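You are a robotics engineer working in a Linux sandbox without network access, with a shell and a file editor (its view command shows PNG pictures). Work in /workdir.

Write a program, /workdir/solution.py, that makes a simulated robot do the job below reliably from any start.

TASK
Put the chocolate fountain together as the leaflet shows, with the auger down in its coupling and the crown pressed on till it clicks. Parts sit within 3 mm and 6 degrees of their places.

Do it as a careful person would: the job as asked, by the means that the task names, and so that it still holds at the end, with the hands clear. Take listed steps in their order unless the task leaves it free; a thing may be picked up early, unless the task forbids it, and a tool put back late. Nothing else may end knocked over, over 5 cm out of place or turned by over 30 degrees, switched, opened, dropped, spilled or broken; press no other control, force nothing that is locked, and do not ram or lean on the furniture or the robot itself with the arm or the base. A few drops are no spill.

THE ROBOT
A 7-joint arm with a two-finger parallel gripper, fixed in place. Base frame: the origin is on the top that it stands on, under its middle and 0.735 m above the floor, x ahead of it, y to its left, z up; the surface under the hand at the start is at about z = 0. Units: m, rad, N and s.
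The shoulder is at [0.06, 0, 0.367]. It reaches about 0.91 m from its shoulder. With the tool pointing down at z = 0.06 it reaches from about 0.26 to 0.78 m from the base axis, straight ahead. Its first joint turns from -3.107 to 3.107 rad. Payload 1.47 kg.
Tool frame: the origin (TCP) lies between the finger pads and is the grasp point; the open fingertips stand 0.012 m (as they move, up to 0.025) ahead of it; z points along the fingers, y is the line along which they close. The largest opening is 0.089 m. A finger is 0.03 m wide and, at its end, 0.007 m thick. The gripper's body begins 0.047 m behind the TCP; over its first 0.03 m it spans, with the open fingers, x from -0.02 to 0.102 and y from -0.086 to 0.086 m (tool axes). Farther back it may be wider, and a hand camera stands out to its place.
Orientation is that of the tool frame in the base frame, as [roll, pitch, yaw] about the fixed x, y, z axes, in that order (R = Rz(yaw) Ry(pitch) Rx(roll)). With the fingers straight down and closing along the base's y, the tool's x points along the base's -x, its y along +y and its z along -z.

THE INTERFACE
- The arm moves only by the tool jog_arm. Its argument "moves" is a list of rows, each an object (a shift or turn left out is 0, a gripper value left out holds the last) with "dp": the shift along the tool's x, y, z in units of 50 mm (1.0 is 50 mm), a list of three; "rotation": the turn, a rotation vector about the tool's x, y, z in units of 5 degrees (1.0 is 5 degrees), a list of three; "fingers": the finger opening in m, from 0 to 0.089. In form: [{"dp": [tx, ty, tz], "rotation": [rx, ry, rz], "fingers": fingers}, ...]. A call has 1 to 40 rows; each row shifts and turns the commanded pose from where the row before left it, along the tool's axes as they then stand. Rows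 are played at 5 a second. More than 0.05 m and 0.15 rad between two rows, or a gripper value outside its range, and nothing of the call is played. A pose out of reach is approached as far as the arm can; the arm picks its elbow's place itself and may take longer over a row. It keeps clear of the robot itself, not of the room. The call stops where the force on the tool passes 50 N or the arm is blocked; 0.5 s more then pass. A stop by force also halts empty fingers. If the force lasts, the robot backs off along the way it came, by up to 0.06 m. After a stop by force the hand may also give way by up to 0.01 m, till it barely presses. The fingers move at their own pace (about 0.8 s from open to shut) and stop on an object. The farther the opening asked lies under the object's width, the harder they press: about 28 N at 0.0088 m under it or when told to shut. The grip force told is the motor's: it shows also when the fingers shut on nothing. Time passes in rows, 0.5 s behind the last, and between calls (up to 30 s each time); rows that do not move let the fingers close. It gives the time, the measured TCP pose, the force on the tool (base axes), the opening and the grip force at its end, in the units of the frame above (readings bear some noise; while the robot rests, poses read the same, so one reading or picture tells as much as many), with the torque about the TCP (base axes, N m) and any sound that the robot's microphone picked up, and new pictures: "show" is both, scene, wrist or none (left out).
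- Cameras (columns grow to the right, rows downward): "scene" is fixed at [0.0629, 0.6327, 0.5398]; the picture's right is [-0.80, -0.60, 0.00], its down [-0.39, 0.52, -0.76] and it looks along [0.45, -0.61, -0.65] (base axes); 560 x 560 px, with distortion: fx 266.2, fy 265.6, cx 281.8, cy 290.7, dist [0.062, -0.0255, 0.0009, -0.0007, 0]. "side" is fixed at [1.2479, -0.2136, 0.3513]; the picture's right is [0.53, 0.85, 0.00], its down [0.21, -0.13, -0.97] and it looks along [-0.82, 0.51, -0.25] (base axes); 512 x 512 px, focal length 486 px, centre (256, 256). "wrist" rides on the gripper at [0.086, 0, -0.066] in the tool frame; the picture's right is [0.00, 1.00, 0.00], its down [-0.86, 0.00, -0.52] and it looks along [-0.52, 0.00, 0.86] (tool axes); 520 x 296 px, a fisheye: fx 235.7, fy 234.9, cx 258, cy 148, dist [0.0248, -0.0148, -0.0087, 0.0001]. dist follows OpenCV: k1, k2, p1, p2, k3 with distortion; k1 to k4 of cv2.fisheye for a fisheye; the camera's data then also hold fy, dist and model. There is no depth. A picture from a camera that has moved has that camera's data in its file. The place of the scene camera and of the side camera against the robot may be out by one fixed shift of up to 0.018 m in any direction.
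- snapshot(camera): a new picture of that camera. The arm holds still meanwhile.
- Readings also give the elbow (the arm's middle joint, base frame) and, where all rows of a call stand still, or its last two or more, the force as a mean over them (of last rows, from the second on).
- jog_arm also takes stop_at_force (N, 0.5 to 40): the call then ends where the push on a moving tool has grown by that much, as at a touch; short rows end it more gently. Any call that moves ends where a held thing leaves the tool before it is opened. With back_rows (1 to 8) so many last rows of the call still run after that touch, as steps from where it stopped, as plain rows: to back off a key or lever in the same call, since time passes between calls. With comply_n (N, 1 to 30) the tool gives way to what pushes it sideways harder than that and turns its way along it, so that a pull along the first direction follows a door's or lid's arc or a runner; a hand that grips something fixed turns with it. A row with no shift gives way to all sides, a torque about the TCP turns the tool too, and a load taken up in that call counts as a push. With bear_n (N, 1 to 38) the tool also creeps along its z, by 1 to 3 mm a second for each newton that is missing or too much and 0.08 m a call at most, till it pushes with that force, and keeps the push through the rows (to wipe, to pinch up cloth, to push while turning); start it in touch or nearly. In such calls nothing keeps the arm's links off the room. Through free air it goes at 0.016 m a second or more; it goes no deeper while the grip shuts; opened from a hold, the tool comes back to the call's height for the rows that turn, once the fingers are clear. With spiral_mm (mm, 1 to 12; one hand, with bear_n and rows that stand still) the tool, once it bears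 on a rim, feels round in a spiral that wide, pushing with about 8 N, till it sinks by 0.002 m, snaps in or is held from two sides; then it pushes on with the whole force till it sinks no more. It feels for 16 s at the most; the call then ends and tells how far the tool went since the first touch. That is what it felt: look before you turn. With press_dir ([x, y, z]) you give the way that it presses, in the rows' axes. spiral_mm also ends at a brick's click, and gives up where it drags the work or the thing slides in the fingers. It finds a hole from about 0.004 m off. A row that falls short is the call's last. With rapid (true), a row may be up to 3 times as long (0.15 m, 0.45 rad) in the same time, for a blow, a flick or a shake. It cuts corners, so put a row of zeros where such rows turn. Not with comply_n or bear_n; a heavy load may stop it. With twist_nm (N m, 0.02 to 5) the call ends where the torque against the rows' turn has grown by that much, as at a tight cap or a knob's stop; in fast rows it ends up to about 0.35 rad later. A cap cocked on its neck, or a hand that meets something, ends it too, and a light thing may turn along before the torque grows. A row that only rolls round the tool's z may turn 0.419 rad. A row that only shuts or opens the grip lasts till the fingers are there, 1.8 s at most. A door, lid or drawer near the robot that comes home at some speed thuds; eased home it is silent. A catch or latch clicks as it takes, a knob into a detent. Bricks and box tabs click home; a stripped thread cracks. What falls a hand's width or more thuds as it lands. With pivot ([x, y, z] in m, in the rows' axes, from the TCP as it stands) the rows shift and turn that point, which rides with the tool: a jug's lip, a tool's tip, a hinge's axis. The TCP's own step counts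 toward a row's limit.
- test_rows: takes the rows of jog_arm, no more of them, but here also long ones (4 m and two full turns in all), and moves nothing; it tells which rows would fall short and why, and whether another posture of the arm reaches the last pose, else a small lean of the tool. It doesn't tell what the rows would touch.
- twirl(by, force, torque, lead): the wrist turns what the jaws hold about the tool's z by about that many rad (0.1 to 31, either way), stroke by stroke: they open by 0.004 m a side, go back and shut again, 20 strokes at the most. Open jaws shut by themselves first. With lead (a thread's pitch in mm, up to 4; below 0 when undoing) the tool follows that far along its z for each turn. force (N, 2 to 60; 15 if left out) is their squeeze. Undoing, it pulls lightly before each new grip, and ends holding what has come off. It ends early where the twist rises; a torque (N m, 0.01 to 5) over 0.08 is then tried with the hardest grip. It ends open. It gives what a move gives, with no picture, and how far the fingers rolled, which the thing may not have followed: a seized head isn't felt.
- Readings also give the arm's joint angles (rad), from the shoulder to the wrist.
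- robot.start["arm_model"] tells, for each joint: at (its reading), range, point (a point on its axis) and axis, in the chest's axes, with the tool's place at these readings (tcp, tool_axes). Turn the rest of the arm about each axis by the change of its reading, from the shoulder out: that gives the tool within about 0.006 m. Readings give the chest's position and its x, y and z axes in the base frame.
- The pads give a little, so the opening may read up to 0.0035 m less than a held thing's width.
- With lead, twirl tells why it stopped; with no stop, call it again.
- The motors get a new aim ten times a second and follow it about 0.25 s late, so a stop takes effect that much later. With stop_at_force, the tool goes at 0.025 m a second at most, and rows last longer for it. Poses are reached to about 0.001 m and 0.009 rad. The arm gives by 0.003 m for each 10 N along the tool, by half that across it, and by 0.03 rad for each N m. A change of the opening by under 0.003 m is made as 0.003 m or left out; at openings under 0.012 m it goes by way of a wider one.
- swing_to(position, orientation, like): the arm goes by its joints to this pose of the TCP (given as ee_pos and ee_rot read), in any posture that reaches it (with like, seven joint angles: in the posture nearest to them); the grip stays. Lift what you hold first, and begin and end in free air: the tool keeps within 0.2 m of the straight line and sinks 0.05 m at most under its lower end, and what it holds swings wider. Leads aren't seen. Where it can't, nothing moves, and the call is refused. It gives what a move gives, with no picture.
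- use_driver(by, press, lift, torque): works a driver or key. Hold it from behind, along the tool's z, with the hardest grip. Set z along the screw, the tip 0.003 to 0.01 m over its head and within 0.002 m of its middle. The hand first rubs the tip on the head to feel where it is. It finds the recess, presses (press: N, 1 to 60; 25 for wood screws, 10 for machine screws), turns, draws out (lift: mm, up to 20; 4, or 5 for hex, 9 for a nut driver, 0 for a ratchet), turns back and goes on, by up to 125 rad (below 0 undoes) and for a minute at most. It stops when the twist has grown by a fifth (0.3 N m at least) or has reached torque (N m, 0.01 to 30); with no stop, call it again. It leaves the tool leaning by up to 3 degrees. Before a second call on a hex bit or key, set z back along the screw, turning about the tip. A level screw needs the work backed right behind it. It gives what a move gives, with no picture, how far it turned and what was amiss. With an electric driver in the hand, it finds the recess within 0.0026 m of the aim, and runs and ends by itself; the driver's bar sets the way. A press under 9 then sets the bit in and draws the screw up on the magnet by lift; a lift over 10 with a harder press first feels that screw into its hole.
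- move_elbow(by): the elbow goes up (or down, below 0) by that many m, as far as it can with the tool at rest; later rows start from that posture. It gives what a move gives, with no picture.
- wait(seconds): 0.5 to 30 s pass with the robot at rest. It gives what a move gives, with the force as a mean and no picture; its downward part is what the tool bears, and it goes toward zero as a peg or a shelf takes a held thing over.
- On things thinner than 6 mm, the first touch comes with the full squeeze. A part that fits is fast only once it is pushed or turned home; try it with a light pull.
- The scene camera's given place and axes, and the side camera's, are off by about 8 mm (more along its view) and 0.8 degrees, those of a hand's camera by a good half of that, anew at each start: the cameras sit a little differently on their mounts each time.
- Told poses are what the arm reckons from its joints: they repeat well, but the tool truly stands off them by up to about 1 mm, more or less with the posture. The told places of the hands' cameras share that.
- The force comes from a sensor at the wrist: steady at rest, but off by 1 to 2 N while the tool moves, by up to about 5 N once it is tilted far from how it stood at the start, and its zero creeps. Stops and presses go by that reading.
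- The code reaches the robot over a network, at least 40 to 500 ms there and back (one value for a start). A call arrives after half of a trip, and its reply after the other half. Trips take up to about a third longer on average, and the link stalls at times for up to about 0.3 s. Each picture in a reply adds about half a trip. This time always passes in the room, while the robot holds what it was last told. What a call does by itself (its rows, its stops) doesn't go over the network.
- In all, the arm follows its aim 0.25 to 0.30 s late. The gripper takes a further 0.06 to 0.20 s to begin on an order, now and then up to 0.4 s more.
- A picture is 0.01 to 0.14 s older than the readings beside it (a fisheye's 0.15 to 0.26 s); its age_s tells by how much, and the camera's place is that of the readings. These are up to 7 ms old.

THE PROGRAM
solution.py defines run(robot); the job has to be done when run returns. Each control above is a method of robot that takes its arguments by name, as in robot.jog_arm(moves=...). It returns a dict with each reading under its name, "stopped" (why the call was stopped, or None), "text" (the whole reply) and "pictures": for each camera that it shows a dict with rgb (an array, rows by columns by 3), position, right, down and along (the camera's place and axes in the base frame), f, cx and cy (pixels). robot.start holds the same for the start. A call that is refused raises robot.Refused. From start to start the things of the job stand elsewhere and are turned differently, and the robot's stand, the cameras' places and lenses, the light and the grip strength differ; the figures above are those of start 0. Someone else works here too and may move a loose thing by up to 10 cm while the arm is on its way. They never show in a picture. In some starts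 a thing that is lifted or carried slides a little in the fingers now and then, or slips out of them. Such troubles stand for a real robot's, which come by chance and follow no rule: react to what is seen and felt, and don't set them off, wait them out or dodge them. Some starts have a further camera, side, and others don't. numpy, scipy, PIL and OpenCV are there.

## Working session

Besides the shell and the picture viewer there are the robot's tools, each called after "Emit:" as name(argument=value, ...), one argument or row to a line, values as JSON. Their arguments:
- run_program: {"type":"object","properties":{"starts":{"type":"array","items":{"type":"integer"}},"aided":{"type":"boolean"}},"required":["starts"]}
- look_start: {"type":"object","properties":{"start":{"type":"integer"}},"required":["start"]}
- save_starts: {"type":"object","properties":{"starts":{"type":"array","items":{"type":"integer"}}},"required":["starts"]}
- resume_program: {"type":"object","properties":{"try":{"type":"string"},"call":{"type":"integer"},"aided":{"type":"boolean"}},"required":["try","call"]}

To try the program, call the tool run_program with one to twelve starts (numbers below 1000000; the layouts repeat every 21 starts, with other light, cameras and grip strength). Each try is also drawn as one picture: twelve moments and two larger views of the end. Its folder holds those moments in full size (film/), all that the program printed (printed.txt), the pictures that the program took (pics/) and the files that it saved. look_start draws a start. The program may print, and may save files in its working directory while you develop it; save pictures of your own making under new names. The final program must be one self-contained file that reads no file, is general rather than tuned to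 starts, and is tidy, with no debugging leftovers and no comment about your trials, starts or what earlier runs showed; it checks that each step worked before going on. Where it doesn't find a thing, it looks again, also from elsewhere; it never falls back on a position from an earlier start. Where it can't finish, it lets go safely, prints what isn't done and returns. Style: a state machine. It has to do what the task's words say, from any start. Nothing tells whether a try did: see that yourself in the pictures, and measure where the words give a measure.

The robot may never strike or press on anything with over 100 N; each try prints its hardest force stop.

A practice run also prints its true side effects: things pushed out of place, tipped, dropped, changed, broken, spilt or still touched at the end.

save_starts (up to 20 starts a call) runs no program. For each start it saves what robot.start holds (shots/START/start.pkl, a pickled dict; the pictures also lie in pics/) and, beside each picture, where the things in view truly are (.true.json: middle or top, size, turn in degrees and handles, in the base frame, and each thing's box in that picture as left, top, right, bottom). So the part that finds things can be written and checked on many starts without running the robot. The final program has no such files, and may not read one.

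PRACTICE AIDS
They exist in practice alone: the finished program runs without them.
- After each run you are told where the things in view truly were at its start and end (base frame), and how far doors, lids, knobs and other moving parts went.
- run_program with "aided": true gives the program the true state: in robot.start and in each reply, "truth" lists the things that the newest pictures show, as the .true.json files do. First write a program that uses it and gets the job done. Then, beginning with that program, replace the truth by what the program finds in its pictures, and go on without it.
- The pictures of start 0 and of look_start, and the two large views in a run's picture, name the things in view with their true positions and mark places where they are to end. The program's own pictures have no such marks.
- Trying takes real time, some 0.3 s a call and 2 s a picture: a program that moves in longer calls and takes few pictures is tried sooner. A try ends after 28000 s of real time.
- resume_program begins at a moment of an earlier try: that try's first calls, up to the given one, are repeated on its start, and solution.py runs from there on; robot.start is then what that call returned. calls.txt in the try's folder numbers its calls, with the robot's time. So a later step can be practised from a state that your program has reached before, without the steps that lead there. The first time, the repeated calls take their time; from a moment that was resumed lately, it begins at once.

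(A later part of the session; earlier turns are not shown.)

```bash
cd /workdir; wc -l src/*.py; cat src/00_head.py src/10_parts.py
```

```text
   66 src/00_head.py
  158 src/10_parts.py
  248 src/15_vision.py
  320 src/20_arm.py
  530 src/30_job.py
 1322 total
"""Puts the chocolate fountain together in the order of its leaflet.

Everything is found with the wrist camera, whose true place on the hand is first worked out from
several views of the table. Each part is a round body whose circles are fitted to the pictures:
on its tray, in the fingers and on the fountain. `Job` is the state machine that does the work.
"""
from dataclasses import dataclass, field

import cv2
import numpy as np
from scipy.optimize import least_squares
from scipy.spatial.transform import Rotation

UP = np.array([0.0, 0.0, 1.0])


class Trouble(Exception):
    """A step did not work; the state machine decides how to go on."""


class NoWay(Trouble):
    """The arm cannot get there that way; nothing has been touched."""


def turn(vector):
    return Rotation.from_rotvec(vector).as_matrix()


def turn_vector(matrix):
    return Rotation.from_matrix(matrix).as_rotvec()


def tipping(start, end):
    """The shortest turn from one direction to another."""
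    return Rotation.align_vectors([end], [start])[0].as_matrix()


def angle_between(a, b):
    return np.arctan2(np.linalg.norm(np.cross(a, b)), a @ b)


def level(angle):
    return np.array([np.cos(angle), np.sin(angle), 0.0])


def bearing(vector):
    return np.arctan2(vector[1], vector[0])


def around(count):
    return np.arange(count) * 2 * np.pi / count


def at_height(place, z):
    return np.array([place[0], place[1], z])


def flat_distance(a, b):
    return float(np.hypot(a[0] - b[0], a[1] - b[1]))


def tool_axes(heading, lean):
    """Tool axes with the camera toward `heading` and the fingers leaning that way by `lean`."""
    x = np.cos(lean) * level(heading) + np.sin(lean) * UP
    z = np.sin(lean) * level(heading) - np.cos(lean) * UP
    return np.column_stack([x, np.cross(z, x), z])


# ---------------------------------------------------------------- the fountain's parts

# A circle shows as a step in colour. A thin rim shows as two steps from near by and as a ridge from afar.
STEP, NEAR_STEP, FAR_RIDGE = range(3)


@dataclass
class Shape:
    """A round body, in radii and heights over its foot.

    outlines: lines along its surface; rings: (radius, height, kind) of circles that show in a picture;
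    paint: (colour, sign, radius, height) of circles that have a colour (sign 1) or lack it (sign -1).
    """
    outlines: list
    rings: list
    paint: tuple = ()

    def __post_init__(self):
        self.radius, self.height = np.vstack(self.outlines).max(0)
        self.skins = [np.vstack([np.linspace(a, b, 2 + int(abs(b[1] - a[1]) / 0.004)) for a, b in zip(line, line[1:])])
                      for line in self.outlines]
        marks = np.array([(r * np.cos(a), r * np.sin(a), z, -np.sin(a), np.cos(a), 0, kind, number)
                          for number, (r, z, kind) in enumerate(self.rings) for a in around(36 + int(500 * r))])
        self.points, self.tangents, self.kinds, self.ring_of = marks[:, :3], marks[:, 3:6], marks[:, 6], marks[:, 7]


def rim(inner, outer, z):
    return [(inner, z, NEAR_STEP), (outer, z, NEAR_STEP), ((inner + outer) / 2, z, FAR_RIDGE)]


def dome(bore, radius, height, colour):
    """A tier or the sieve: a collar on a skirt."""
    collar, neck = bore + 0.0045, height - 0.01
    outline = [(bore, neck), (bore, height), (collar, height), (collar, neck),
               (0.4 * collar + 0.6 * radius, 0.6 * neck), (radius, 0)]
    return Shape([outline], [(bore, height, STEP), (collar, height, STEP), (radius, 0, STEP)],
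                 ((colour, 1, radius - 0.008, 0.4 * neck), (colour, -1, radius + 0.007, 0),
                  ("black", 1, 0.6 * bore, height)))


@dataclass
class Part:
    """A part, how it is held and where it goes.

    width, depth: the grip's width and how far under the top the pads reach; leans: the tool's leans
    in degrees, best first; entry, seat: the foot's height where it can first touch and where it ends.
    """
    name: str
    shape: Shape
    width: float
    depth: float
    leans: tuple
    entry: float
    seat: float
    square: bool = False

    @property
    def opening(self):
        return self.width + 0.02


BASE = Shape(
    [[(0, 0.099), (0.004, 0.099), (0.004, 0.086), (0.0073, 0.086), (0.0073, 0.075), (0.0575, 0.075), (0.075, 0.006),
      (0.075, 0)]],
    [(0.0073, 0.086, STEP), (0.0575, 0.075, STEP), (0.075, 0.003, STEP)],
    (("maroon", 1, 0.02, 0.075), ("maroon", 1, 0.05, 0.075), ("maroon", -1, 0.1, 0.03)))
BASIN = Part("basin", Shape(
    [[(0.0076, 0), (0.0076, 0.011), (0.0115, 0.011), (0.0115, 0.003), (0.0262, 0.003), (0.0262, 0.0135),
      (0.029, 0.0135), (0.029, 0.003), (0.06, 0.003), (0.081, 0.027), (0.081, 0.038), (0.083, 0.038),
      (0.083, 0.026), (0.061, 0)]],
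    [(0.0076, 0.011, STEP), *rim(0.0262, 0.029, 0.0135), *rim(0.0809, 0.083, 0.038)],
    (("steel", 1, 0.018, 0.003), ("steel", 1, 0.045, 0.003), ("steel", 1, 0.07, 0.015), ("steel", -1, 0.092, 0.035))),
    0.058, 0.033, (30, 15, 0, 40), 0.1, 0.075)
COUPLING = Part("drive coupling", Shape(
    [[(0, 0.026), (0.009, 0.026), (0.009, 0)]],
    [(0.0092, 0.026, STEP), (0.009, 0, STEP)],
    (("red", 1, 0.0065, 0.026), ("red", 1, 0.006, 0.013), ("red", -1, 0.02, 0.015))),
    0.018, 0.017, (30, 15, 0, 40), 0.099, 0.087, square=True)
AUGER = Part("auger", Shape(
    [[(0, 0.133), (0.0065, 0.133), (0.0065, 0.117), (0.011, 0.117), (0.011, 0.014), (0.004, 0.012), (0.004, 0)]],
    [(0.0064, 0.133, STEP)],
    (("cream", 1, 0.004, 0.133), ("steel", 1, 0.005, 0.08), ("steel", 1, 0.005, 0.03), ("steel", -1, 0.02, 0.03),
     ("cream", -1, 0.014, 0.133))),
    0.013, 0.015, (30, 15, 0, 40), 0.113, 0.101, square=True)
TOWER = Part("tower", Shape(
    [[(0.0123, 0.12), (0.0123, 0.16), (0.0164, 0.16), (0.0164, 0.125), (0.019, 0.122), (0.019, 0.089),
      (0.0217, 0.086), (0.0217, 0.053), (0.0244, 0.05), (0.0244, 0)]],
    [(0.0123, 0.16, STEP), (0.0164, 0.16, STEP)],
    (("black", 1, 0.007, 0.16), ("steel", 1, 0.014, 0.16), ("steel", 1, 0.012, 0.122), ("steel", 1, 0.015, 0.086))),
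    0.033, 0.03, (30, 15, 0, 40), 0.235, 0.079)
SIEVE = Part("lump sieve", dome(0.0249, 0.0449, 0.025, "black"), 0.058, 0.009, (63, 66), 0.23, 0.079)
LARGE = Part("large tier", dome(0.0222, 0.0619, 0.03, "steel"), 0.053, 0.009, (45, 55, 62), 0.23, 0.112)
MEDIUM = Part("medium tier", dome(0.0195, 0.0499, 0.03, "steel"), 0.048, 0.009, (40, 30, 15), 0.23, 0.148)
SMALL = Part("small tier", dome(0.017, 0.039, 0.03, "steel"), 0.043, 0.009, (35, 20, 0), 0.23, 0.184)
CROWN = Part("crown", Shape(
    [[(0.0122, 0.012), (0.0122, 0.0135), (0.0263, 0.021), (0.0263, 0.029), (0.028, 0.029), (0.028, 0.019),
      (0.0205, 0.012), (0.0205, 0)]],
    [(0.0122, 0.0135, STEP), *rim(0.0263, 0.028, 0.029)],
    (("black", 1, 0.007, 0.0135), ("steel", 1, 0.018, 0.018), ("steel", -1, 0.035, 0.025))),
    0.056, 0.011, (30, 15, 0, 40, -15, -25), 0.241, 0.231)
LEAFLET_ORDER = [BASIN, COUPLING, AUGER, TOWER, SIEVE, LARGE, MEDIUM, SMALL, CROWN]
TRAY_FLOOR, TRAY_RIM, SOCKET_TOP = 0.004, 0.012, 0.018
CLICKED_TOP = 0.259


def fountain_shape(count):
    """The base with the first `count` parts on it."""
    layers = [(BASE, 0.0)] + [(part.shape, part.seat) for part in LEAFLET_ORDER[:count]]
    return Shape([[(r, z + foot) for r, z in line] for shape, foot in layers for line in shape.outlines],
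                 [(r, z + foot, kind) for shape, foot in layers for r, z, kind in shape.rings],
                 () if count else BASE.paint)


FOUNTAINS = [fountain_shape(count) for count in range(len(LEAFLET_ORDER) + 1)]


@dataclass
class Body:
    """A shape at a place. A fit to a picture also tells how well it matched, from 0 to 1."""
    shape: Shape
    foot: np.ndarray
    up: np.ndarray = field(default_factory=UP.copy)
    match: float = 0.0

    @property
    def frame(self):
        return tipping(UP, self.up)

    @property
    def top(self):
        return self.foot + self.shape.height * self.up

    def placed(self, points):
        return self.foot + points @ self.frame.T

    def posts(self):
        """Upright cylinders (x, y, radius, foot, top) that cover the body."""
        radius, side = self.shape.radius, np.hypot(*self.up[:2])
        spine = np.linspace(self.foot, self.top, 1 + int(side * self.shape.height / 0.012))
        if len(spine) == 1:
            return [(*self.foot[:2], radius, self.foot[2] - side * radius, self.top[2] + side * radius)]
        return [(x, y, radius, 0.0, z + side * radius) for x, y, z in spine]

    def hides(self, eye, points):
        """Which of the points this body hides from an eye that is over them."""
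        frame = self.frame
        eye, points = (eye - self.foot) @ frame, (points - self.foot) @ frame
        hidden = np.zeros(len(points), bool)
        for skin in self.shape.skins:
            rise = skin[:, 1] - points[:, 2:]
            share = rise / np.maximum(eye[2] - points[:, 2:], 1e-6)
            ray = points[:, None, :2] + share[..., None] * (eye - points)[:, None, :2]
            outside = np.linalg.norm(ray, axis=2) > skin[:, 0]
            between = (rise > 0.001) & (share < 1)
            hidden |= ((outside[:, 1:] != outside[:, :-1]) & between[:, 1:] & between[:, :-1]).any(1)
        return hidden
```

```bash
cd /workdir; cat src/20_arm.py
```

```text
# ---------------------------------------------------------------- the arm and the room

OPEN = 0.089
PAD_HALF_WIDTH = 0.015
CAMERA_IN_TOOL = np.array([0.086, 0.0, -0.066])
# Balls (x, y, z, radius in tool axes) that cover the gripper's body, linkage, rear box and camera.
HAND_BALLS = np.array(
    [(0, y, z, r) for y in (-0.027, 0, 0.027) for z, r in ((-0.069, 0.027), (-0.1, 0.031), (-0.135, 0.036))]
    + [(0, y, -0.056, 0.014) for y in (-0.069, 0.069)]
    + [(-0.045, y, z, 0.015) for y in (-0.009, 0.009) for z in (-0.089, -0.11)]
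    + [(0.09, 0, -0.081, 0.022), (0.06, 0, -0.1, 0.009), (0, 0, -0.175, 0.04)])
NO_LOAD = np.zeros((0, 4))
PLATE = np.array([[-0.15, -0.128, 0.065], [0.137, 0.222, 0.103]])
ROBOT_POSTS = [(0.06, 0.0, 0.066, 0.0, 0.43), (-0.11, 0.18, 0.04, 0.0, 1.2)]


def fingertip(gap):
    """How far the fingertips stand ahead of the TCP; they swing forward as they close."""
    return 0.012 + np.sqrt(0.055 ** 2 - (0.0355 - (OPEN - gap) / 2) ** 2) - 0.042


def finger_balls(gap):
    tip = fingertip(gap)
    return np.array([(x, side * (gap / 2 + out), tip - back, r) for side in (-1, 1)
                     for x, out, back, r in ((-0.009, 0.003, 0.006, 0.008), (0.009, 0.003, 0.006, 0.008),
                                             (0, 0.008, 0.025, 0.014), (0, 0.01, 0.047, 0.014))])


class Chain:
    """Kinematics of the arm for many postures at once."""

    def __init__(self, start):
        model, chest = start["arm_model"], np.array(start["chest position"])
        self.zero = np.array(model["at"])
        self.low, self.high = np.array(model["range"]).T
        self.low[5] = 0.05  # The wrist always bends the same way, so that no move has to flip it.
        self.points = np.array(model["point"]) + chest
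        self.axes = np.array(model["axis"]) / np.linalg.norm(model["axis"], axis=1)[:, None]
        self.tcp = np.array(model["tcp"]) + chest
        self.tool = Rotation.from_matrix(np.array(model["tool_axes"]).T).as_matrix()
        self.shoulder = self.points[0]

    def forward(self, joints):
        """TCP, tool axes, joint points and joint axes of each posture."""
        joints = np.atleast_2d(joints)
        rot, shift = np.tile(np.eye(3), (len(joints), 1, 1)), np.zeros((len(joints), 3))
        points, axes = [], []
        for point, axis, angle in zip(self.points, self.axes, (joints - self.zero).T):
            points.append(rot @ point + shift)
            axes.append(rot @ axis)
            rot = rot @ turn(np.outer(angle, axis))
            shift = points[-1] - rot @ point
        return rot @ self.tcp + shift, rot @ self.tool, np.stack(points, 1), np.stack(axes, 1)

    def solve(self, places, axes, seeds, rounds=30):
        """Postures near the seeds, with the third joint kept, and whether each reaches its pose."""
        joints = np.array(seeds, float)
        for _ in range(rounds):
            tcp, tool, points, joint_axes = self.forward(joints)
            error = np.hstack([places - tcp, 0.3 * turn_vector(axes @ tool.transpose(0, 2, 1))])
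            columns = np.concatenate([np.cross(joint_axes, tcp[:, None] - points), 0.3 * joint_axes], 2)
            columns[:, 2] = 0
            normal = columns.transpose(0, 2, 1) @ columns + 5e-5 * np.eye(6)
            step = (columns @ np.linalg.solve(normal, error[..., None]))[..., 0]
            step /= np.maximum(1, np.abs(step).max(1, keepdims=True) / 0.5)
            joints = np.clip(joints + step, self.low + 0.05, self.high - 0.05)
        return joints, np.linalg.norm(error, axis=1) < 5e-4

    def seeds(self, place):
        return [(bearing(place - self.shoulder), 0.4, 0, 1.8, *wrist) for wrist in
                ((0, 0.9, 0), (1.2, 0.9, 1), (-1.2, 0.9, -1), (0, 1.2, 2.4), (0, 1.2, -2.4))]

    def strain(self, joints):
        """A cost that grows near the joints' limits and with a stretched elbow."""
        room = np.minimum(joints - self.low, self.high - joints).min(-1)
        return 4 * np.maximum(0, 0.4 - room) + 3 * np.maximum(0, 0.95 - joints[..., 3])

    @staticmethod
    def link_balls(tool, points, axes):
        """Balls over the wrist (the first three), the forearm and the elbow."""
        wrist, knee = points[:, 4], points[:, 6] - 0.097 * tool[:, :, 2]
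        centres = [(knee + points[:, 6]) / 2, knee, wrist]
        centres += [wrist - back * axes[:, 4] for back in (0.06, 0.12, 0.18, 0.24, 0.3)] + [points[:, 3]]
        return np.stack(centres, 1), np.array([0.042, 0.048, 0.065, 0.06, 0.052, 0.052, 0.055, 0.06, 0.075])


def post_gaps(centres, posts):
    """Distances from points to the nearest of some upright cylinders (x, y, radius, foot, top)."""
    if not posts:
        return np.full(centres.shape[:-1], 1.0)
    x, y, radius, foot, top = np.array(posts).T
    side = np.hypot(centres[..., :1] - x, centres[..., 1:2] - y) - radius
    above = np.maximum(centres[..., 2:] - top, foot - centres[..., 2:])
    outside = np.hypot(np.maximum(side, 0), np.maximum(above, 0))
    return (outside + np.minimum(np.maximum(side, above), 0)).min(-1)


def plate_gap(centres):
    """Distances from points to the plate that the robot stands on, which overhangs the table."""
    beyond = np.maximum(PLATE[0] - centres, centres - PLATE[1])
    return np.linalg.norm(np.maximum(beyond, 0), axis=-1) + np.minimum(beyond.max(-1), 0)


@dataclass
class Room:
    """What the arm has to keep clear of."""
    posts: list
    work: list
    leaflet: tuple = None

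    def gaps(self, centres, with_work=True):
        gaps = post_gaps(centres, self.posts + (self.work if with_work else []))
        gaps = np.minimum(gaps, plate_gap(centres))
        if self.leaflet is not None:
            foot, back = self.leaflet
            depth, z = (centres - foot) @ back, centres[..., 2]
            board = np.maximum(0.45 * z - 0.89 * depth, z - 0.275)
            gaps = np.minimum(gaps, np.minimum(board, 0.24 - depth))
        return gaps


@dataclass
class Plan:
    """A route of tool poses and the posture in which it begins."""
    cost: float
    route: list
    joints: np.ndarray


class Arm:
    """Moves the robot and plans clear ways for it."""

    def __init__(self, robot):
        self.robot, self.chain = robot, Chain(robot.start)
        self.load, self.sounds = NO_LOAD, []
        self.read(robot.start)
        self.aim = self.place, self.axes

    def read(self, reply):
        self.reply = reply
        self.place = np.array(reply["ee_pos"])
        self.axes = Rotation.from_euler("xyz", reply["ee_rot"]).as_matrix()
        self.joints = np.array(reply["joint angles"])
        self.gap = reply["finger_gap"]
        self.sounds += [reply["heard"]] if "heard" in reply else []

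    # ---- planning

    def clearance(self, joints, room, gap=None, load=None, at_work=False):
        """The least free room of each posture. At work, the hand may touch what it works on."""
        tcp, tool, points, axes = self.chain.forward(joints)
        links, link_radii = self.chain.link_balls(tool, points, axes)
        balls = np.vstack([HAND_BALLS, finger_balls(gap or self.gap), self.load if load is None else load])
        hand = tcp[:, None] + balls[:, :3] @ tool.transpose(0, 2, 1)
        lifted = len(HAND_BALLS) if at_work else len(balls)
        gaps = [room.gaps(links) - link_radii, links[..., 2] - link_radii,
                post_gaps(links[:, :3], ROBOT_POSTS) - link_radii[:3],
                post_gaps(links, ROBOT_POSTS[1:]) - link_radii,
                room.gaps(hand, not at_work) - balls[:, 3], post_gaps(hand, ROBOT_POSTS) - balls[:, 3],
                (hand[..., 2] - balls[:, 3] - TRAY_RIM)[:, :lifted]]
        return np.hstack(gaps).min(1)

    def plans(self, routes, room, costs=0.0, **hand):
        """The ways to follow one of the routes (lists of tool poses), best first."""
        seeds = np.array([self.chain.seeds(route[0][0]) for route in routes])
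        which = np.repeat(np.arange(len(routes)), seeds.shape[1])
        joints = seeds.reshape(-1, 7)
        cost = np.broadcast_to(costs, len(routes))[which].astype(float)
        free, strain, first = np.ones(len(which)), np.zeros(len(which)), None
        for stage in range(len(routes[0])):
            places = np.array([routes[k][stage][0] for k in which])
            axes = np.array([routes[k][stage][1] for k in which])
            before = joints
            joints, good = self.chain.solve(places, axes, joints, 15 if stage else 35)
            free = np.minimum(free, self.clearance(joints, room, **hand))
            strain = np.maximum(strain, self.chain.strain(joints))
            good &= free > 0.002
            if stage:
                good &= np.abs(joints - before).max(1) < 0.9
            else:
                first = joints
            which, joints, cost, free, strain, first = (v[good] for v in (which, joints, cost, free, strain, first))
            if not len(which):
                return []
        cost += strain + 60 * np.maximum(0, 0.025 - free) + 0.06 * np.abs(first - self.joints).sum(1)
        plans = {}
        for k in np.argsort(cost):
            plans.setdefault((which[k], *np.round(first[k], 1)), Plan(cost[k], routes[which[k]], first[k]))
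        return list(plans.values())

    def raised(self, joints, rise):
        """A posture with the tool higher up, drawn in or out as far as that takes."""
        tcp, tool, _, _ = self.chain.forward(joints)
        out = at_height(tcp[0] - self.chain.shoulder, 0)
        places = tcp + rise * UP + np.outer([0, -0.06, 0.06, -0.12, 0.12, -0.2], out / np.linalg.norm(out))
        found, good = self.chain.solve(places, np.repeat(tool, len(places), 0), np.tile(joints, (len(places), 1)))
        good &= self.chain.strain(found) < self.chain.strain(joints) + 0.5
        return found[good][0] if good.any() else joints

    def way_to(self, goal, room):
        """Postures that lead to the goal, as low as the things in the way allow."""
        rises = (0, 0.05, 0.1, 0.16, 0.23, 0.3)
        ups, downs = ([self.raised(end, rise) if rise else end for rise in rises] for end in (self.joints, goal))
        wanted = min(0.025, self.clearance(np.array([self.joints, goal]), room).min() - 0.002)
        best = -1.0, None
        for i, j in sorted(np.ndindex(len(rises), len(rises)), key=sum):
            way = [self.joints] + [ups[i]] * (i > 0) + [downs[j]] * (j > 0) + [goal]
            legs = [np.linspace(a, b, 3 + int(np.abs(b - a).max() / 0.05)) for a, b in zip(way, way[1:])]
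            joints = np.vstack(legs)
            tcp = self.chain.forward(joints)[0]
            from_ends = np.minimum(*(np.linalg.norm(tcp - tcp[end], axis=1) for end in (0, -1)))
            spare = (self.clearance(joints, room) - np.minimum(0.025, wanted + 0.2 * from_ends)).min()
            if spare >= 0:
                return way[1:]
            best = max(best, (spare, way[1:]), key=lambda entry: entry[0])
        if best[0] < -0.012:
            raise NoWay("there is no clear way for the arm")
        return best[1]

    # ---- moving

    def begin(self, plans, room):
        """Goes to the beginning of the first plan that the robot can carry out, and returns that plan."""
        for plan in plans[:8]:
            try:
                self.travel(plan.joints, room)
            except NoWay:
                continue
            if len(plan.route) == 1 or self.can_follow(plan.route[1:]):
                return plan
        raise NoWay("the arm has no posture for it")

    def travel(self, goal, room):
        """Swings to a posture, in legs short enough to stay on the checked way."""
        for corner in self.way_to(goal, room):
            start = self.joints
            tcp = self.chain.forward(np.linspace(start, corner, 9))[0]
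            bow = np.linalg.norm(tcp - np.linspace(tcp[0], tcp[-1], 9), axis=1).max()
            sag = min(tcp[0, 2], tcp[-1, 2]) - tcp[:, 2].min()
            legs = 1 + int(np.sqrt(max(bow / 0.08, sag / 0.025)))
            for joints in np.linspace(start, corner, legs + 1)[1:]:
                self.swing(joints)

    def swing(self, joints):
        tcp, tool, _, _ = self.chain.forward(joints)
        try:
            reply = self.robot.swing_to(position=tcp[0].tolist(), like=joints.tolist(),
                                        orientation=Rotation.from_matrix(tool[0]).as_euler("xyz").tolist())
        except self.robot.Refused as refusal:
            raise NoWay(f"the arm refused a swing: {refusal}") from None
        self.read(reply)
        self.aim = tcp[0], tool[0]
        if reply["stopped"]:
            self.aim = self.place, self.axes
            raise Trouble(f"a swing was stopped: {reply['stopped']}")

    @staticmethod
    def row(start, end):
        return {"dp": (start[1].T @ (end[0] - start[0]) / 0.05).tolist(),
                "rotation": (np.degrees(turn_vector(start[1].T @ end[1])) / 5).tolist()}

    def rows_to(self, place, axes, step):
        shift, spin = place - self.aim[0], turn_vector(self.aim[1].T @ axes)
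        count = 1 + int(max(np.linalg.norm(shift) / step, np.linalg.norm(spin) / 0.1))
        poses = [(self.aim[0] + shift * s, self.aim[1] @ turn(spin * s)) for s in np.linspace(0, 1, count + 1)]
        return [self.row(a, b) for a, b in zip(poses, poses[1:])]

    def can_follow(self, poses):
        """Asks the robot whether it could jog through these poses from here."""
        poses = [self.aim] + list(poses)
        reply = self.robot.test_rows(moves=[self.row(a, b) for a, b in zip(poses, poses[1:])])
        return "would fall short" not in reply

    def jog(self, rows, **options):
        self.read(self.robot.jog_arm(moves=rows, show="none", **options))
        return self.reply["stopped"]

    def move(self, place, axes=None, step=0.03, **options):
        """A straight move; returns why it was stopped, or None."""
        axes = self.aim[1] if axes is None else axes
        rows = self.rows_to(place, axes, max(step, np.linalg.norm(place - self.aim[0]) / 38))
        stopped = self.jog(rows, **options)
        if not stopped and np.linalg.norm(self.place - place) > 0.005:
            stopped = "it fell short"
        self.aim = (self.place, self.axes) if stopped else (np.array(place), axes)
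        return stopped

    def go(self, place, axes=None, **options):
        """A straight move through free air."""
        stopped = self.move(place, axes, **options)
        if stopped:
            raise Trouble(f"a move was stopped: {stopped}")

    def shift(self, by, **options):
        return self.move(self.aim[0] + by, **options)

    def fingers(self, gap):
        self.jog([{"fingers": float(np.clip(gap, 0, OPEN))}] * 2)

    def rest(self, seconds=0.5):
        self.read(self.robot.wait(seconds=seconds))

    def bring(self, point, target, axes=None, within=0.0004, tries=3):
        """Brings a point that rides with the tool to a target, against the play of the joints."""
        axes = self.aim[1] if axes is None else axes
        self.go(target - axes @ point, axes, step=0.015)
        for _ in range(tries):
            error = target - self.place - self.axes @ point
            if np.hypot(error[0], error[1]) < within and abs(error[2]) < 0.001:
                break
            self.go(self.aim[0] + 0.7 * error)

    def bear(self, force, seconds=1.0, **options):
        """Presses straight down with a force."""
        down = (self.aim[1].T @ -UP).tolist()
        stopped = self.jog([{}] * int(5 * seconds), bear_n=force, press_dir=down, **options)
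        self.aim = self.place, self.axes
        return stopped
```

```bash
cd /workdir; cat src/30_job.py
```

```text
# ---------------------------------------------------------------- the job

LOOKING_DOWN = np.radians(31)
SURVEY_SPOTS = [(0.38, -0.07), (0.35, -0.33), (0.45, 0.22), (0.55, -0.15)]
IN_FINGERS = (0.0004, 0.0004, 0.004, 0.03, 0.03)
ON_AXIS = (0.0007, 0.0007, 0.008, 0.02, 0.02)
TWISTS = np.radians([0, 7, -7, 16, -16, 28, -28, 42])
MOST_SETBACKS = 8


@dataclass
class Hold:
    """How a part sits in the fingers: its foot and its axes (z up, x along its square) in tool axes."""
    part: Part
    foot: np.ndarray
    frame: np.ndarray

    @classmethod
    def planned(cls, part, lean):
        """The hold in which the lowest corner of the leaning pads is at the part's grip depth."""
        frame, slope = tool_axes(0, lean).T, np.tan(abs(lean)) + 1e-6
        inward = np.clip(0.002 * (1 / slope - slope), -0.004, PAD_HALF_WIDTH)
        side = 1 if lean >= 0 else -1
        grip = np.array([-side * PAD_HALF_WIDTH, 0, fingertip(part.width)]) + side * inward * frame[:, 0]
        return cls(part, grip - (part.shape.height - part.depth) * frame[:, 2], frame)

    def tool_pose(self, foot, frame):
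        axes = frame @ self.frame.T
        return foot - axes @ self.foot, axes

    def body(self, place, axes):
        return Body(self.part.shape, place + axes @ self.foot, axes @ self.frame[:, 2])

    def balls(self):
        shape, size = self.part.shape, min(0.012, self.part.shape.radius)
        heights = np.linspace(size, shape.height - size, 2 + int(shape.height / 0.03))
        centres = np.array([(shape.radius - size) * level(a) + z * UP for z in heights for a in around(16)])
        return np.column_stack([self.foot + centres @ self.frame.T, np.full(len(centres), size + 0.001)])


class Job:
    """The state machine. Each state is a method that returns the next state.

    survey -> see_fountain -> grasp -> carry -> seat -> inspect -> grasp ... -> press_crown -> finish.
    A state that fails raises Trouble; `recover` then leads through put_back, review or search to a new grasp.
    """

    def __init__(self, robot):
        self.robot, self.arm = robot, Arm(robot)
        self.mount, self.sightings = np.zeros(6), []
        self.axis, self.shaft_turn, self.leaflet = None, 0.0, None
        self.loose, self.home = {}, None
        self.fitted, self.clicked = 0, False
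        self.hold, self.way_out = None, None
        self.setbacks = 0

    def run(self):
        state = self.survey
        while state:
            try:
                state = state()
            except (Trouble, self.robot.Refused) as trouble:
                print(f"{state.__name__}, {self.part.name}: {trouble}")
                state = None if state == self.finish else self.recover(state)

    # ---- what is known

    @property
    def part(self):
        return LEAFLET_ORDER[min(self.fitted, len(LEAFLET_ORDER) - 1)]

    @property
    def fountain(self):
        return Body(FOUNTAINS[self.fitted], self.axis)

    @property
    def held(self):
        return self.hold.body(self.arm.place, self.arm.axes)

    def others(self):
        return [body for name, body in self.loose.items() if name != self.part.name]

    def room(self, work=None):
        """The things on the table; `work` is the part or the fountain that the hand may come close to."""
        layers = [Body(part.shape, self.axis + part.seat * UP) for part in LEAFLET_ORDER[:self.fitted]]
        fountain = [(*self.axis[:2], 0.085, 0.0, 0.06), (*self.axis[:2], 0.063, 0.0, 0.076), (*self.axis[:2], 0.008, 0.0, 0.1)]
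        fountain += [post for body in layers for post in body.posts()]
        own = self.loose[self.part.name].posts() if self.part.name in self.loose and not self.hold else []
        rest = [post for body in self.others() for post in body.posts()]
        if work == "fountain":
            return Room(rest, fountain + own, self.leaflet)
        on_fountain = own and flat_distance(own[0], self.axis) < 0.06
        return Room(rest, fountain + own, self.leaflet) if on_fountain else Room(rest + fountain, own, self.leaflet)

    def gripping(self):
        return abs(self.arm.gap - self.part.width) < 0.006

    def check_grip(self):
        if not self.gripping():
            raise Trouble("it is not in the fingers")

    # ---- looking

    def picture(self):
        self.arm.rest()
        picture = self.robot.snapshot(camera="wrist")["pictures"]["wrist"]
        return View(picture, self.arm.place, self.arm.axes, self.arm.gap, self.mount)

    def look(self, target, distance, room, facing=None, unlike=()):
        """A picture from over a target, if possible facing one way, and turned against some other pictures."""
        routes, costs = [], []
        for slant in np.radians([0, 15, 30]):
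            for heading in around(16) + (facing or 0.0):
                axes = tool_axes(heading, LOOKING_DOWN + slant)
                eye = target + distance * (UP - np.tan(slant + 0.12) * level(heading))
                routes.append([(eye - axes @ CAMERA_IN_TOOL, axes)])
                alike = sum(max(0, 1 + np.cos(heading - bearing(view.axes[:, 0]))) for view in unlike)
                costs.append(3 * slant + 0.3 * alike + (0 if facing is None else 2 * abs(wrap(heading - facing, np.pi))))
        if self.arm.gap < OPEN - 0.004:
            self.arm.fingers(OPEN)
        self.arm.begin(self.arm.plans(routes, room, costs), room)
        return self.picture()

    def look_twice(self, target, distance):
        first = self.look(target + 0.03 * UP, distance, self.room())
        return [first, self.look(target + 0.03 * UP, distance + 0.06, self.room(), unlike=[first] * 2)]

    def learn_mount(self, views, bodies):
        """Works out how the camera sits from the places at which these pictures show the same things."""
        for reach in (0.016, 0.005):
            found = [(view, name, spot(view, body.shape, body.foot, reach, most=1))
                     for view in views for name, body in bodies.items() if steep(view, body.top)]
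            self.sightings = [entry for entry in found if entry[2].match > 0.4]
            if len(self.sightings) < 8:
                raise Trouble("too few things show clearly")
            self.mount = calibrate(self.sightings, self.mount)
            for view in views:
                view.remount(self.mount)

    def name_parts(self, views, reach):
        """Finds the loose parts that are still missing, the big ones first."""
        for part in sorted(LEAFLET_ORDER[self.fitted:], key=lambda part: -part.shape.radius):
            if part.name not in self.loose:
                body = find(views, part.shape, self.axis + TRAY_FLOOR * UP, reach, [self.fountain, *self.loose.values()])
                self.loose.update({part.name: body} if body else {})

    # ---- states: finding things

    def survey(self):
        """Finds the base, the leaflet and the parts from above."""
        high, low = (Room([(0.45, 0.0, 1.2, -1.0, top)], []) for top in (0.29, 0.18))
        self.arm.shift(max(0.0, 0.4 - self.arm.place[2]) * UP)
        for x, y in SURVEY_SPOTS:
            first = self.look(np.array([x, y, 0.0]), 0.62, high, facing=0.0)
            base = spot(first, BASE, np.array([x, y, 0.0]), 0.5)
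            if base.match > GOOD_MATCH:
                break
        else:
            raise Trouble("the base is not to be seen")
        self.axis, views = at_height(base.foot, 0), [first]
        leaflet = find_leaflet(first, self.axis)
        for _ in range(2):
            views.append(self.look(self.axis, 0.5, high, facing=leaflet and bearing(leaflet[1])))
            faced, leaflet = leaflet, find_leaflet(views[-1], self.axis) or leaflet
            if faced:
                break
        if leaflet is None:
            raise Trouble("the leaflet is not to be seen")
        self.leaflet = low.leaflet = leaflet
        trays = [self.axis + side * 0.26 * np.cross(leaflet[1], UP) - 0.02 * leaflet[1] for side in (-1, 1)]
        for tray in trays:
            views.append(self.look(tray, 0.37, low, unlike=views[1:]))
        rough = {"base": base}
        for part in (BASIN, LARGE, MEDIUM, SIEVE, SMALL, CROWN, COUPLING):
            seen = [spot(view, part.shape, self.axis + TRAY_FLOOR * UP, 0.45) for view in views[-2:]]
            rough[part.name] = max(seen, key=lambda body: body.match)
        self.learn_mount(views, rough)
        self.loose = {}
        self.name_parts(views[1:], 0.5)
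        for tray in trays * 2:
            if len(self.loose) < len(LEAFLET_ORDER) - self.fitted:
                views.append(self.look(tray, 0.42, low, unlike=views[2:]))
                self.name_parts(views[2:], 0.55)
        missing = [part.name for part in LEAFLET_ORDER[self.fitted:] if part.name not in self.loose]
        if missing:
            raise Trouble(f"not to be seen: {', '.join(missing)}")
        self.learn_mount(views, {"base": base, **self.loose})
        return self.see_fountain

    def see_fountain(self):
        """Measures where the fountain stands and how its shaft is turned."""
        shape, views, turns = FOUNTAINS[self.fitted], [], []
        for _ in range(4):
            view = self.look(self.fountain.top, 0.135, self.room(), unlike=views[-1:] * 2)
            body = spot(view, shape, self.axis, 0.015)
            if body.match < GOOD_MATCH or flat_distance(body.foot, self.axis) > 0.012:
                self.find_fountain()
                views, turns = [], []
                continue
            self.axis = at_height(body.foot, 0)
            views.append(view)
            turns.append(square_turn(view, body.top, 0.0055 if self.fitted < 2 else 0.007))
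            if len(views) == 2 or self.fitted > 2:
                self.shaft_turn = np.angle(np.exp(4j * np.array(turns)).sum()) / 4
                return self.next_step()
        raise Trouble("the fountain does not show clearly")

    def find_fountain(self):
        """Looks for the fountain from farther off, after it has been moved."""
        self.arm.shift(0.1 * UP)
        for distance in (0.36, 0.48):
            body = find(self.look_twice(self.axis, distance), FOUNTAINS[self.fitted], self.axis, distance / 2)
            if body:
                self.axis = at_height(body.foot, 0)
                return
        raise Trouble("the fountain is not to be seen")

    def search(self):
        """Looks for the part around its last known place, then along both trays."""
        last = self.loose.pop(self.part.name).foot if self.part.name in self.loose else self.axis
        along = np.cross(self.leaflet[1], UP)
        for middle in (at_height(last, 0), *(self.axis + way * along for way in (0, -0.28, 0.28))):
            views = self.look_twice(middle, 0.3)
            body = find(views, self.part.shape, middle + TRAY_FLOOR * UP, 0.3, [self.fountain, *self.others()])
            if body:
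                self.loose[self.part.name] = body
                return self.grasp
        raise Trouble("it is not to be seen")

    # ---- states: fitting a part

    def next_step(self):
        if self.fitted < len(LEAFLET_ORDER):
            return self.grasp if self.part.name in self.loose else self.search
        return self.finish if self.clicked else self.press_crown

    def seat_plans(self, hold):
        """Ways to look at the fountain past the held part, and to lower that onto its seat."""
        part, below = hold.part, self.fountain
        hover = self.axis + (part.entry + 0.028) * UP
        lead = below.placed(below.shape.points[below.shape.points[:, 2] >= min(below.shape.points[:, 2].max(), part.entry)])
        routes, offset = [], None
        for angle in self.shaft_turn + around(4) if part.square else around(24):
            frame = turn(angle * UP)
            place, axes = hold.tool_pose(hover, frame)
            ahead = np.cross(UP, axes[:, 1])
            if offset is None:
                offsets = np.arange(-0.06, 0.031, 0.003)
                hidden = [Body(part.shape, hover + shift * ahead).hides(place + axes @ CAMERA_IN_TOOL + shift * ahead, lead)
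                          for shift in offsets]
                offset = offsets[np.argmin(np.convolve(np.mean(hidden, 1), [1, 1, 1], "same")[1:-1]
                                           + 4 * np.abs(offsets[1:-1])) + 1]
            stops = [self.axis + z * UP for z in np.linspace(hover[2], part.seat, 3)]
            routes.append([hold.tool_pose(foot, frame) for foot in [hover + offset * ahead, *stops]])
        return self.arm.plans(routes, self.room("fountain"), gap=part.width, load=hold.balls(), at_work=True)

    def grasp_plans(self, body):
        """Ways to take the part, each with its hold, that leave a way to put it on the fountain."""
        part, plans = self.part, []
        for rank, lean in enumerate(np.radians(part.leans)):
            hold = Hold.planned(part, lean)
            onward = self.seat_plans(hold)
            if not onward:
                continue
            poses = [hold.tool_pose(body.foot, body.frame @ turn(angle * UP)) for angle in around(24)]
            routes = [[(place + (part.depth + 0.04) * UP, axes), (place, axes)] for place, axes in poses]
            cost = 0.3 * rank + onward[0].cost + self.attempt_bias(len(routes))
            plans += [(plan, hold) for plan in
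                      self.arm.plans(routes, self.room(), cost, gap=part.opening, at_work=True)[:4]]
        return sorted(plans, key=lambda entry: entry[0].cost)

    def attempt_bias(self, count):
        """A small cost on each heading that changes with every setback, so that a new try differs."""
        return 0.25 * min(self.setbacks, 1) * np.cos(around(count) + 2.4 * self.setbacks)

    def see_part(self, body, reach):
        view = self.picture()
        seen = spot(view, body.shape, body.foot, reach, most=2)
        if seen.match < 0.7 * GOOD_MATCH or flat_distance(seen.foot, body.foot) > 1.3 * reach:
            raise Trouble("it is not where it was")
        self.loose[self.part.name] = seen
        return view, seen

    def grasp(self):
        """Takes the part, looking at it before and after the fingers close, and lifts it."""
        part, arm, body = self.part, self.arm, self.loose[self.part.name]
        arm.fingers(part.opening)
        options = self.grasp_plans(body)
        plan = arm.begin([plan for plan, _ in options], self.room())
        hold, axes = next(hold for option, hold in options if option is plan), plan.route[0][1]
        view, body = self.see_part(body, 0.01)
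        square = square_turn(view, at_height(body.foot, TRAY_RIM), 0.15, "teal") if part is AUGER else 0.0
        self.way_out = (part.depth + 0.04) * UP
        arm.go(at_height(body.foot - axes @ hold.foot, arm.aim[0][2]), axes)
        arm.go(body.foot - axes @ hold.foot + 0.003 * UP, step=0.01, stop_at_force=7)
        view, body = self.see_part(body, 0.004)
        square = square_turn(view, body.top, 0.007) if part is COUPLING else square
        arm.bring(hold.foot, body.foot, within=0.001, tries=1)
        arm.fingers(part.width - 0.012)
        view = self.picture()
        self.check_grip()
        centred = body.foot - arm.axes[:, 1] * (arm.axes[:, 1] @ (body.top - arm.place))
        gripped = fit(view, Body(part.shape, centred), (0.001, 0.001, 1e-6, 1e-6, 1e-6))
        foot = gripped.foot if gripped.match > GOOD_MATCH else centred
        self.hold = Hold(part, arm.axes.T @ (foot - arm.place), arm.axes.T @ turn(square * UP))
        arm.load = self.hold.balls()
        if flat_distance(foot, self.axis) > 0.06:
            self.home = foot, square
        return self.lift

    def way_clear_of_plate(self, foot):
        """The shortest level shift that takes a low part out from under the robot's plate."""
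        radius, room = self.part.shape.radius, self.room()
        shifts = np.array([length * level(angle) for length in np.arange(0, 0.08, 0.005) for angle in around(16)])
        gaps = [room.gaps(at_height(foot, z) + shifts, with_work=False) - radius for z in (0.02, PLATE[:, 2].mean())]
        return shifts[np.argmax(np.minimum(np.min(gaps, 0), 0.012) - 0.1 * np.linalg.norm(shifts, axis=1))]

    def lift(self):
        """Lifts the part clear and checks how it sits in the fingers."""
        arm, foot = self.arm, self.held.foot
        if flat_distance(foot, self.axis) < 0.06:
            arm.go(arm.aim[0] + (self.part.entry + 0.02 - foot[2]) * UP, stop_at_force=15)
        else:
            if self.part.shape.height < PLATE[0, 2] and plate_gap(at_height(foot, 0.08)) < self.part.shape.radius + 0.008:
                arm.go(arm.aim[0] + 0.013 * UP)
                arm.go(arm.aim[0] + self.way_clear_of_plate(foot), step=0.015)
            arm.go(arm.aim[0] + (0.035 - self.held.foot[2]) * UP, step=0.012)
        self.way_out = None
        if self.check_hold(self.picture()) and self.setbacks < 3:
            raise Trouble("it slid in the fingers")
        return self.carry

    def check_hold(self, view):
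        """Measures the part in the fingers again; tells whether it has slid."""
        self.check_grip()
        before, arm = self.held, self.arm
        fits = [fit(view, before, IN_FINGERS, window=4, start=-drop * UP) for drop in (0, 0.004, 0.008)]
        body = max(fits, key=lambda body: body.match)
        if body.match < 0.7 * GOOD_MATCH or angle_between(body.up, before.up) > np.radians(4):
            raise Trouble("it has turned in the fingers")
        slid = body.top[2] < before.top[2] - 0.0028 or flat_distance(body.top, before.top) > 0.0015
        if slid:
            self.hold.foot = self.hold.foot + arm.axes.T @ (body.top - before.top)
        return slid

    def carry(self):
        """Takes the part over the fountain and looks at both."""
        plan = self.arm.begin(self.seat_plans(self.hold), self.room("fountain"))
        view = self.picture()
        self.check_hold(view)
        seen = fit(view, self.fountain, others=[self.held])
        if seen.match < 0.7 * GOOD_MATCH or flat_distance(seen.foot, self.axis) > 0.004:
            seen = spot(view, self.fountain.shape, self.axis, 0.12, [self.held], most=8)
            if seen.match < GOOD_MATCH:
                raise Trouble("the fountain is not where it was")
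        moved, self.axis = flat_distance(seen.foot, self.axis), at_height(seen.foot, 0)
        if moved > 0.01:
            return self.carry
        self.arm.go(*plan.route[1])
        return self.seat

    def lower(self, seat, entry, twists):
        """Lowers the held part onto a seat. Where it sticks, it feels for the hole and is turned a little."""
        arm, foot, start = self.arm, self.hold.foot, self.arm.aim[1]
        for twist in twists:
            arm.bring(foot, at_height(seat, entry + 0.005), turn(twist * UP) @ start)
            for _ in range(3):
                arm.shift((seat[2] - 0.003 - self.held.foot[2]) * UP, step=0.003, stop_at_force=4)
                self.check_grip()
                left = self.held.foot[2] - seat[2]
                if left < 0.005:
                    if left > 0.0015:
                        arm.bear(7)
                    return
                arm.bear(8, spiral_mm=3)
                self.check_grip()
                if self.held.foot[2] - seat[2] > left - 0.002:
                    break
            arm.go(arm.aim[0] + (entry + 0.005 - self.held.foot[2]) * UP, stop_at_force=15)
        raise Trouble("it does not go down to its seat")

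    def let_go(self):
        arm, part = self.arm, self.part
        self.loose[part.name] = Body(part.shape, self.held.foot)
        arm.fingers(part.width + 0.015)
        self.hold, arm.load = None, NO_LOAD
        self.way_out = -0.06 * arm.axes[:, 2] if part in (SIEVE, LARGE, MEDIUM, SMALL) else (part.depth + 0.03) * UP
        self.withdraw()

    def withdraw(self):
        way_out, self.way_out = self.way_out, None
        if way_out is not None:
            self.arm.shift(way_out, step=0.02)

    def seat(self):
        part = self.part
        self.arm.sounds.clear()
        self.lower(self.axis + part.seat * UP, part.entry, TWISTS if part.square else [0.0, 0.0])
        self.let_go()
        return self.inspect

    def seated(self, view, heights):
        """Fits the part on the fountain's axis, trying several heights; tells whether it is in its place."""
        part = self.part
        whole = fit(view, Body(FOUNTAINS[self.fitted + 1], self.axis))
        axis = at_height(whole.foot, 0) if whole.match > GOOD_MATCH else self.axis
        fits = [fit(view, Body(part.shape, axis + z * UP), ON_AXIS, [Body(FOUNTAINS[self.fitted], axis)], window=4)
                for z in heights]
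        body = max(fits, key=lambda body: body.match)
        if body.match < GOOD_MATCH:
            return None
        self.loose[part.name] = body
        if abs(body.foot[2] - part.seat) > 0.0055 or angle_between(body.up, UP) > np.radians(5):
            return False
        self.axis = axis
        if part is COUPLING:
            self.shaft_turn = square_turn(view, body.top, 0.007)
        del self.loose[part.name]
        self.fitted, self.setbacks = self.fitted + 1, 0
        return True

    def inspect(self):
        """Checks in a picture that the part sits where the leaflet shows it."""
        if self.seated(self.picture(), [self.part.seat, self.part.seat + 0.012]):
            return self.next_step()
        return self.review

    def press_crown(self):
        """Presses on the crown's rim with both fingertips, harder and harder, till it clicks."""
        arm, gap = self.arm, 0.047
        arm.fingers(gap)
        tips, crown = fingertip(gap) * UP, Body(CROWN.shape, self.axis + CROWN.seat * UP)
        routes = [[(crown.top + (fingertip(gap) + z) * UP, tool_axes(heading, 0)) for z in (0.035, -0.005)]
                  for heading in around(12)]
        room = self.room("fountain")
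        arm.begin(arm.plans(routes, room, self.attempt_bias(len(routes)), at_work=True), room)
        seen = fit(self.picture(), crown)
        if seen.match < GOOD_MATCH or flat_distance(seen.foot, self.axis) > 0.005:
            raise Trouble("the crown is not where it was")
        self.way_out = 0.04 * UP
        arm.bring(tips, seen.top + 0.007 * UP)
        if not arm.shift(-0.014 * UP, step=0.002, stop_at_force=3):
            raise Trouble("the fingers missed the crown")
        for force in (10, 18, 26, 32, 38):
            self.clicked = "snap" in arm.sounds
            if not self.clicked:
                arm.bear(force, 1.2)
        self.clicked = "snap" in arm.sounds
        if not self.clicked:
            raise Trouble("the crown did not click")
        self.withdraw()
        return self.see_fountain

    # ---- states: after a setback

    def recover(self, state):
        """Chooses how to go on after a state has failed."""
        self.setbacks += 1
        if self.setbacks > MOST_SETBACKS:
            return self.finish
        if self.hold and not self.gripping():
            self.loose[self.part.name] = Body(self.part.shape, at_height(self.held.foot, TRAY_FLOOR))
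            self.hold, self.arm.load, self.way_out = None, NO_LOAD, self.way_out if state == self.lift else 0.03 * UP
        if self.hold:
            return self.put_back
        if state == self.survey:
            return self.survey
        return self.back_off

    def back_off(self):
        """Opens the fingers, draws them away and looks at things anew."""
        self.arm.fingers(max(self.arm.gap, self.part.opening))
        self.withdraw()
        last = self.loose.get(self.part.name)
        if last is None:
            return self.see_fountain
        return self.review if flat_distance(last.foot, self.axis) < 0.13 else self.search

    def put_back(self):
        """Stands the held part where it came from, to take it anew."""
        part, arm, (home, square) = self.part, self.arm, self.home
        entry = SOCKET_TOP if part is AUGER else home[2] + 0.01
        away = flat_distance(self.held.foot, home) > 0.08
        if flat_distance(self.held.foot, self.axis) < 0.03:
            arm.go(arm.aim[0] + max(0.0, part.entry + 0.02 - self.held.foot[2]) * UP, stop_at_force=15)
        if part is not AUGER and plate_gap(at_height(home, 0.08)) < part.shape.radius + 0.008:
            home = home + self.way_clear_of_plate(home)
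        if away:
            angles = square + around(4) if part is AUGER else around(24)
            routes = [[self.hold.tool_pose(at_height(home, z), turn(angle * UP)) for z in (entry + 0.025, home[2])]
                      for angle in angles]
            arm.begin(arm.plans(routes, self.room(), at_work=True), self.room())
        if part is AUGER:
            self.lower(home, entry, TWISTS)
        else:
            arm.go(arm.aim[0] + at_height(home - self.held.foot, 0))
            arm.shift((home[2] - 0.004 - self.held.foot[2]) * UP, step=0.004, stop_at_force=4)
        self.let_go()
        self.loose[part.name].foot[2] = home[2]
        return self.see_fountain if away else self.grasp

    def review(self):
        """Looks whether the part is on the fountain: in its place, or stuck above it."""
        part, views = self.part, []
        heights = np.arange(part.seat, part.entry + 0.012, 0.006)
        for _ in range(2):
            views.append(self.look(self.axis + (part.entry + part.shape.height) * UP, 0.15, self.room(), unlike=views * 2))
            seated = self.seated(views[-1], heights)
            if seated:
                return self.next_step()
        return self.search if seated is None else self.grasp

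    def finish(self):
        """Lets go, takes the hand clear and tells how things stand."""
        undone = [part.name for part in LEAFLET_ORDER[self.fitted:]]
        if undone or not self.clicked:
            print("Not done:", ", ".join([f"the {name} is not fitted" for name in undone] or ["the crown has not clicked"]))
        else:
            print("The fountain is together and its crown has clicked.")
        if self.hold and self.gripping():
            self.arm.shift(-self.held.foot[2] * UP, step=0.005, stop_at_force=4)
            self.let_go()
        self.withdraw()
        self.arm.shift(0.04 * UP)


def run(robot):
    Job(robot).run()
```

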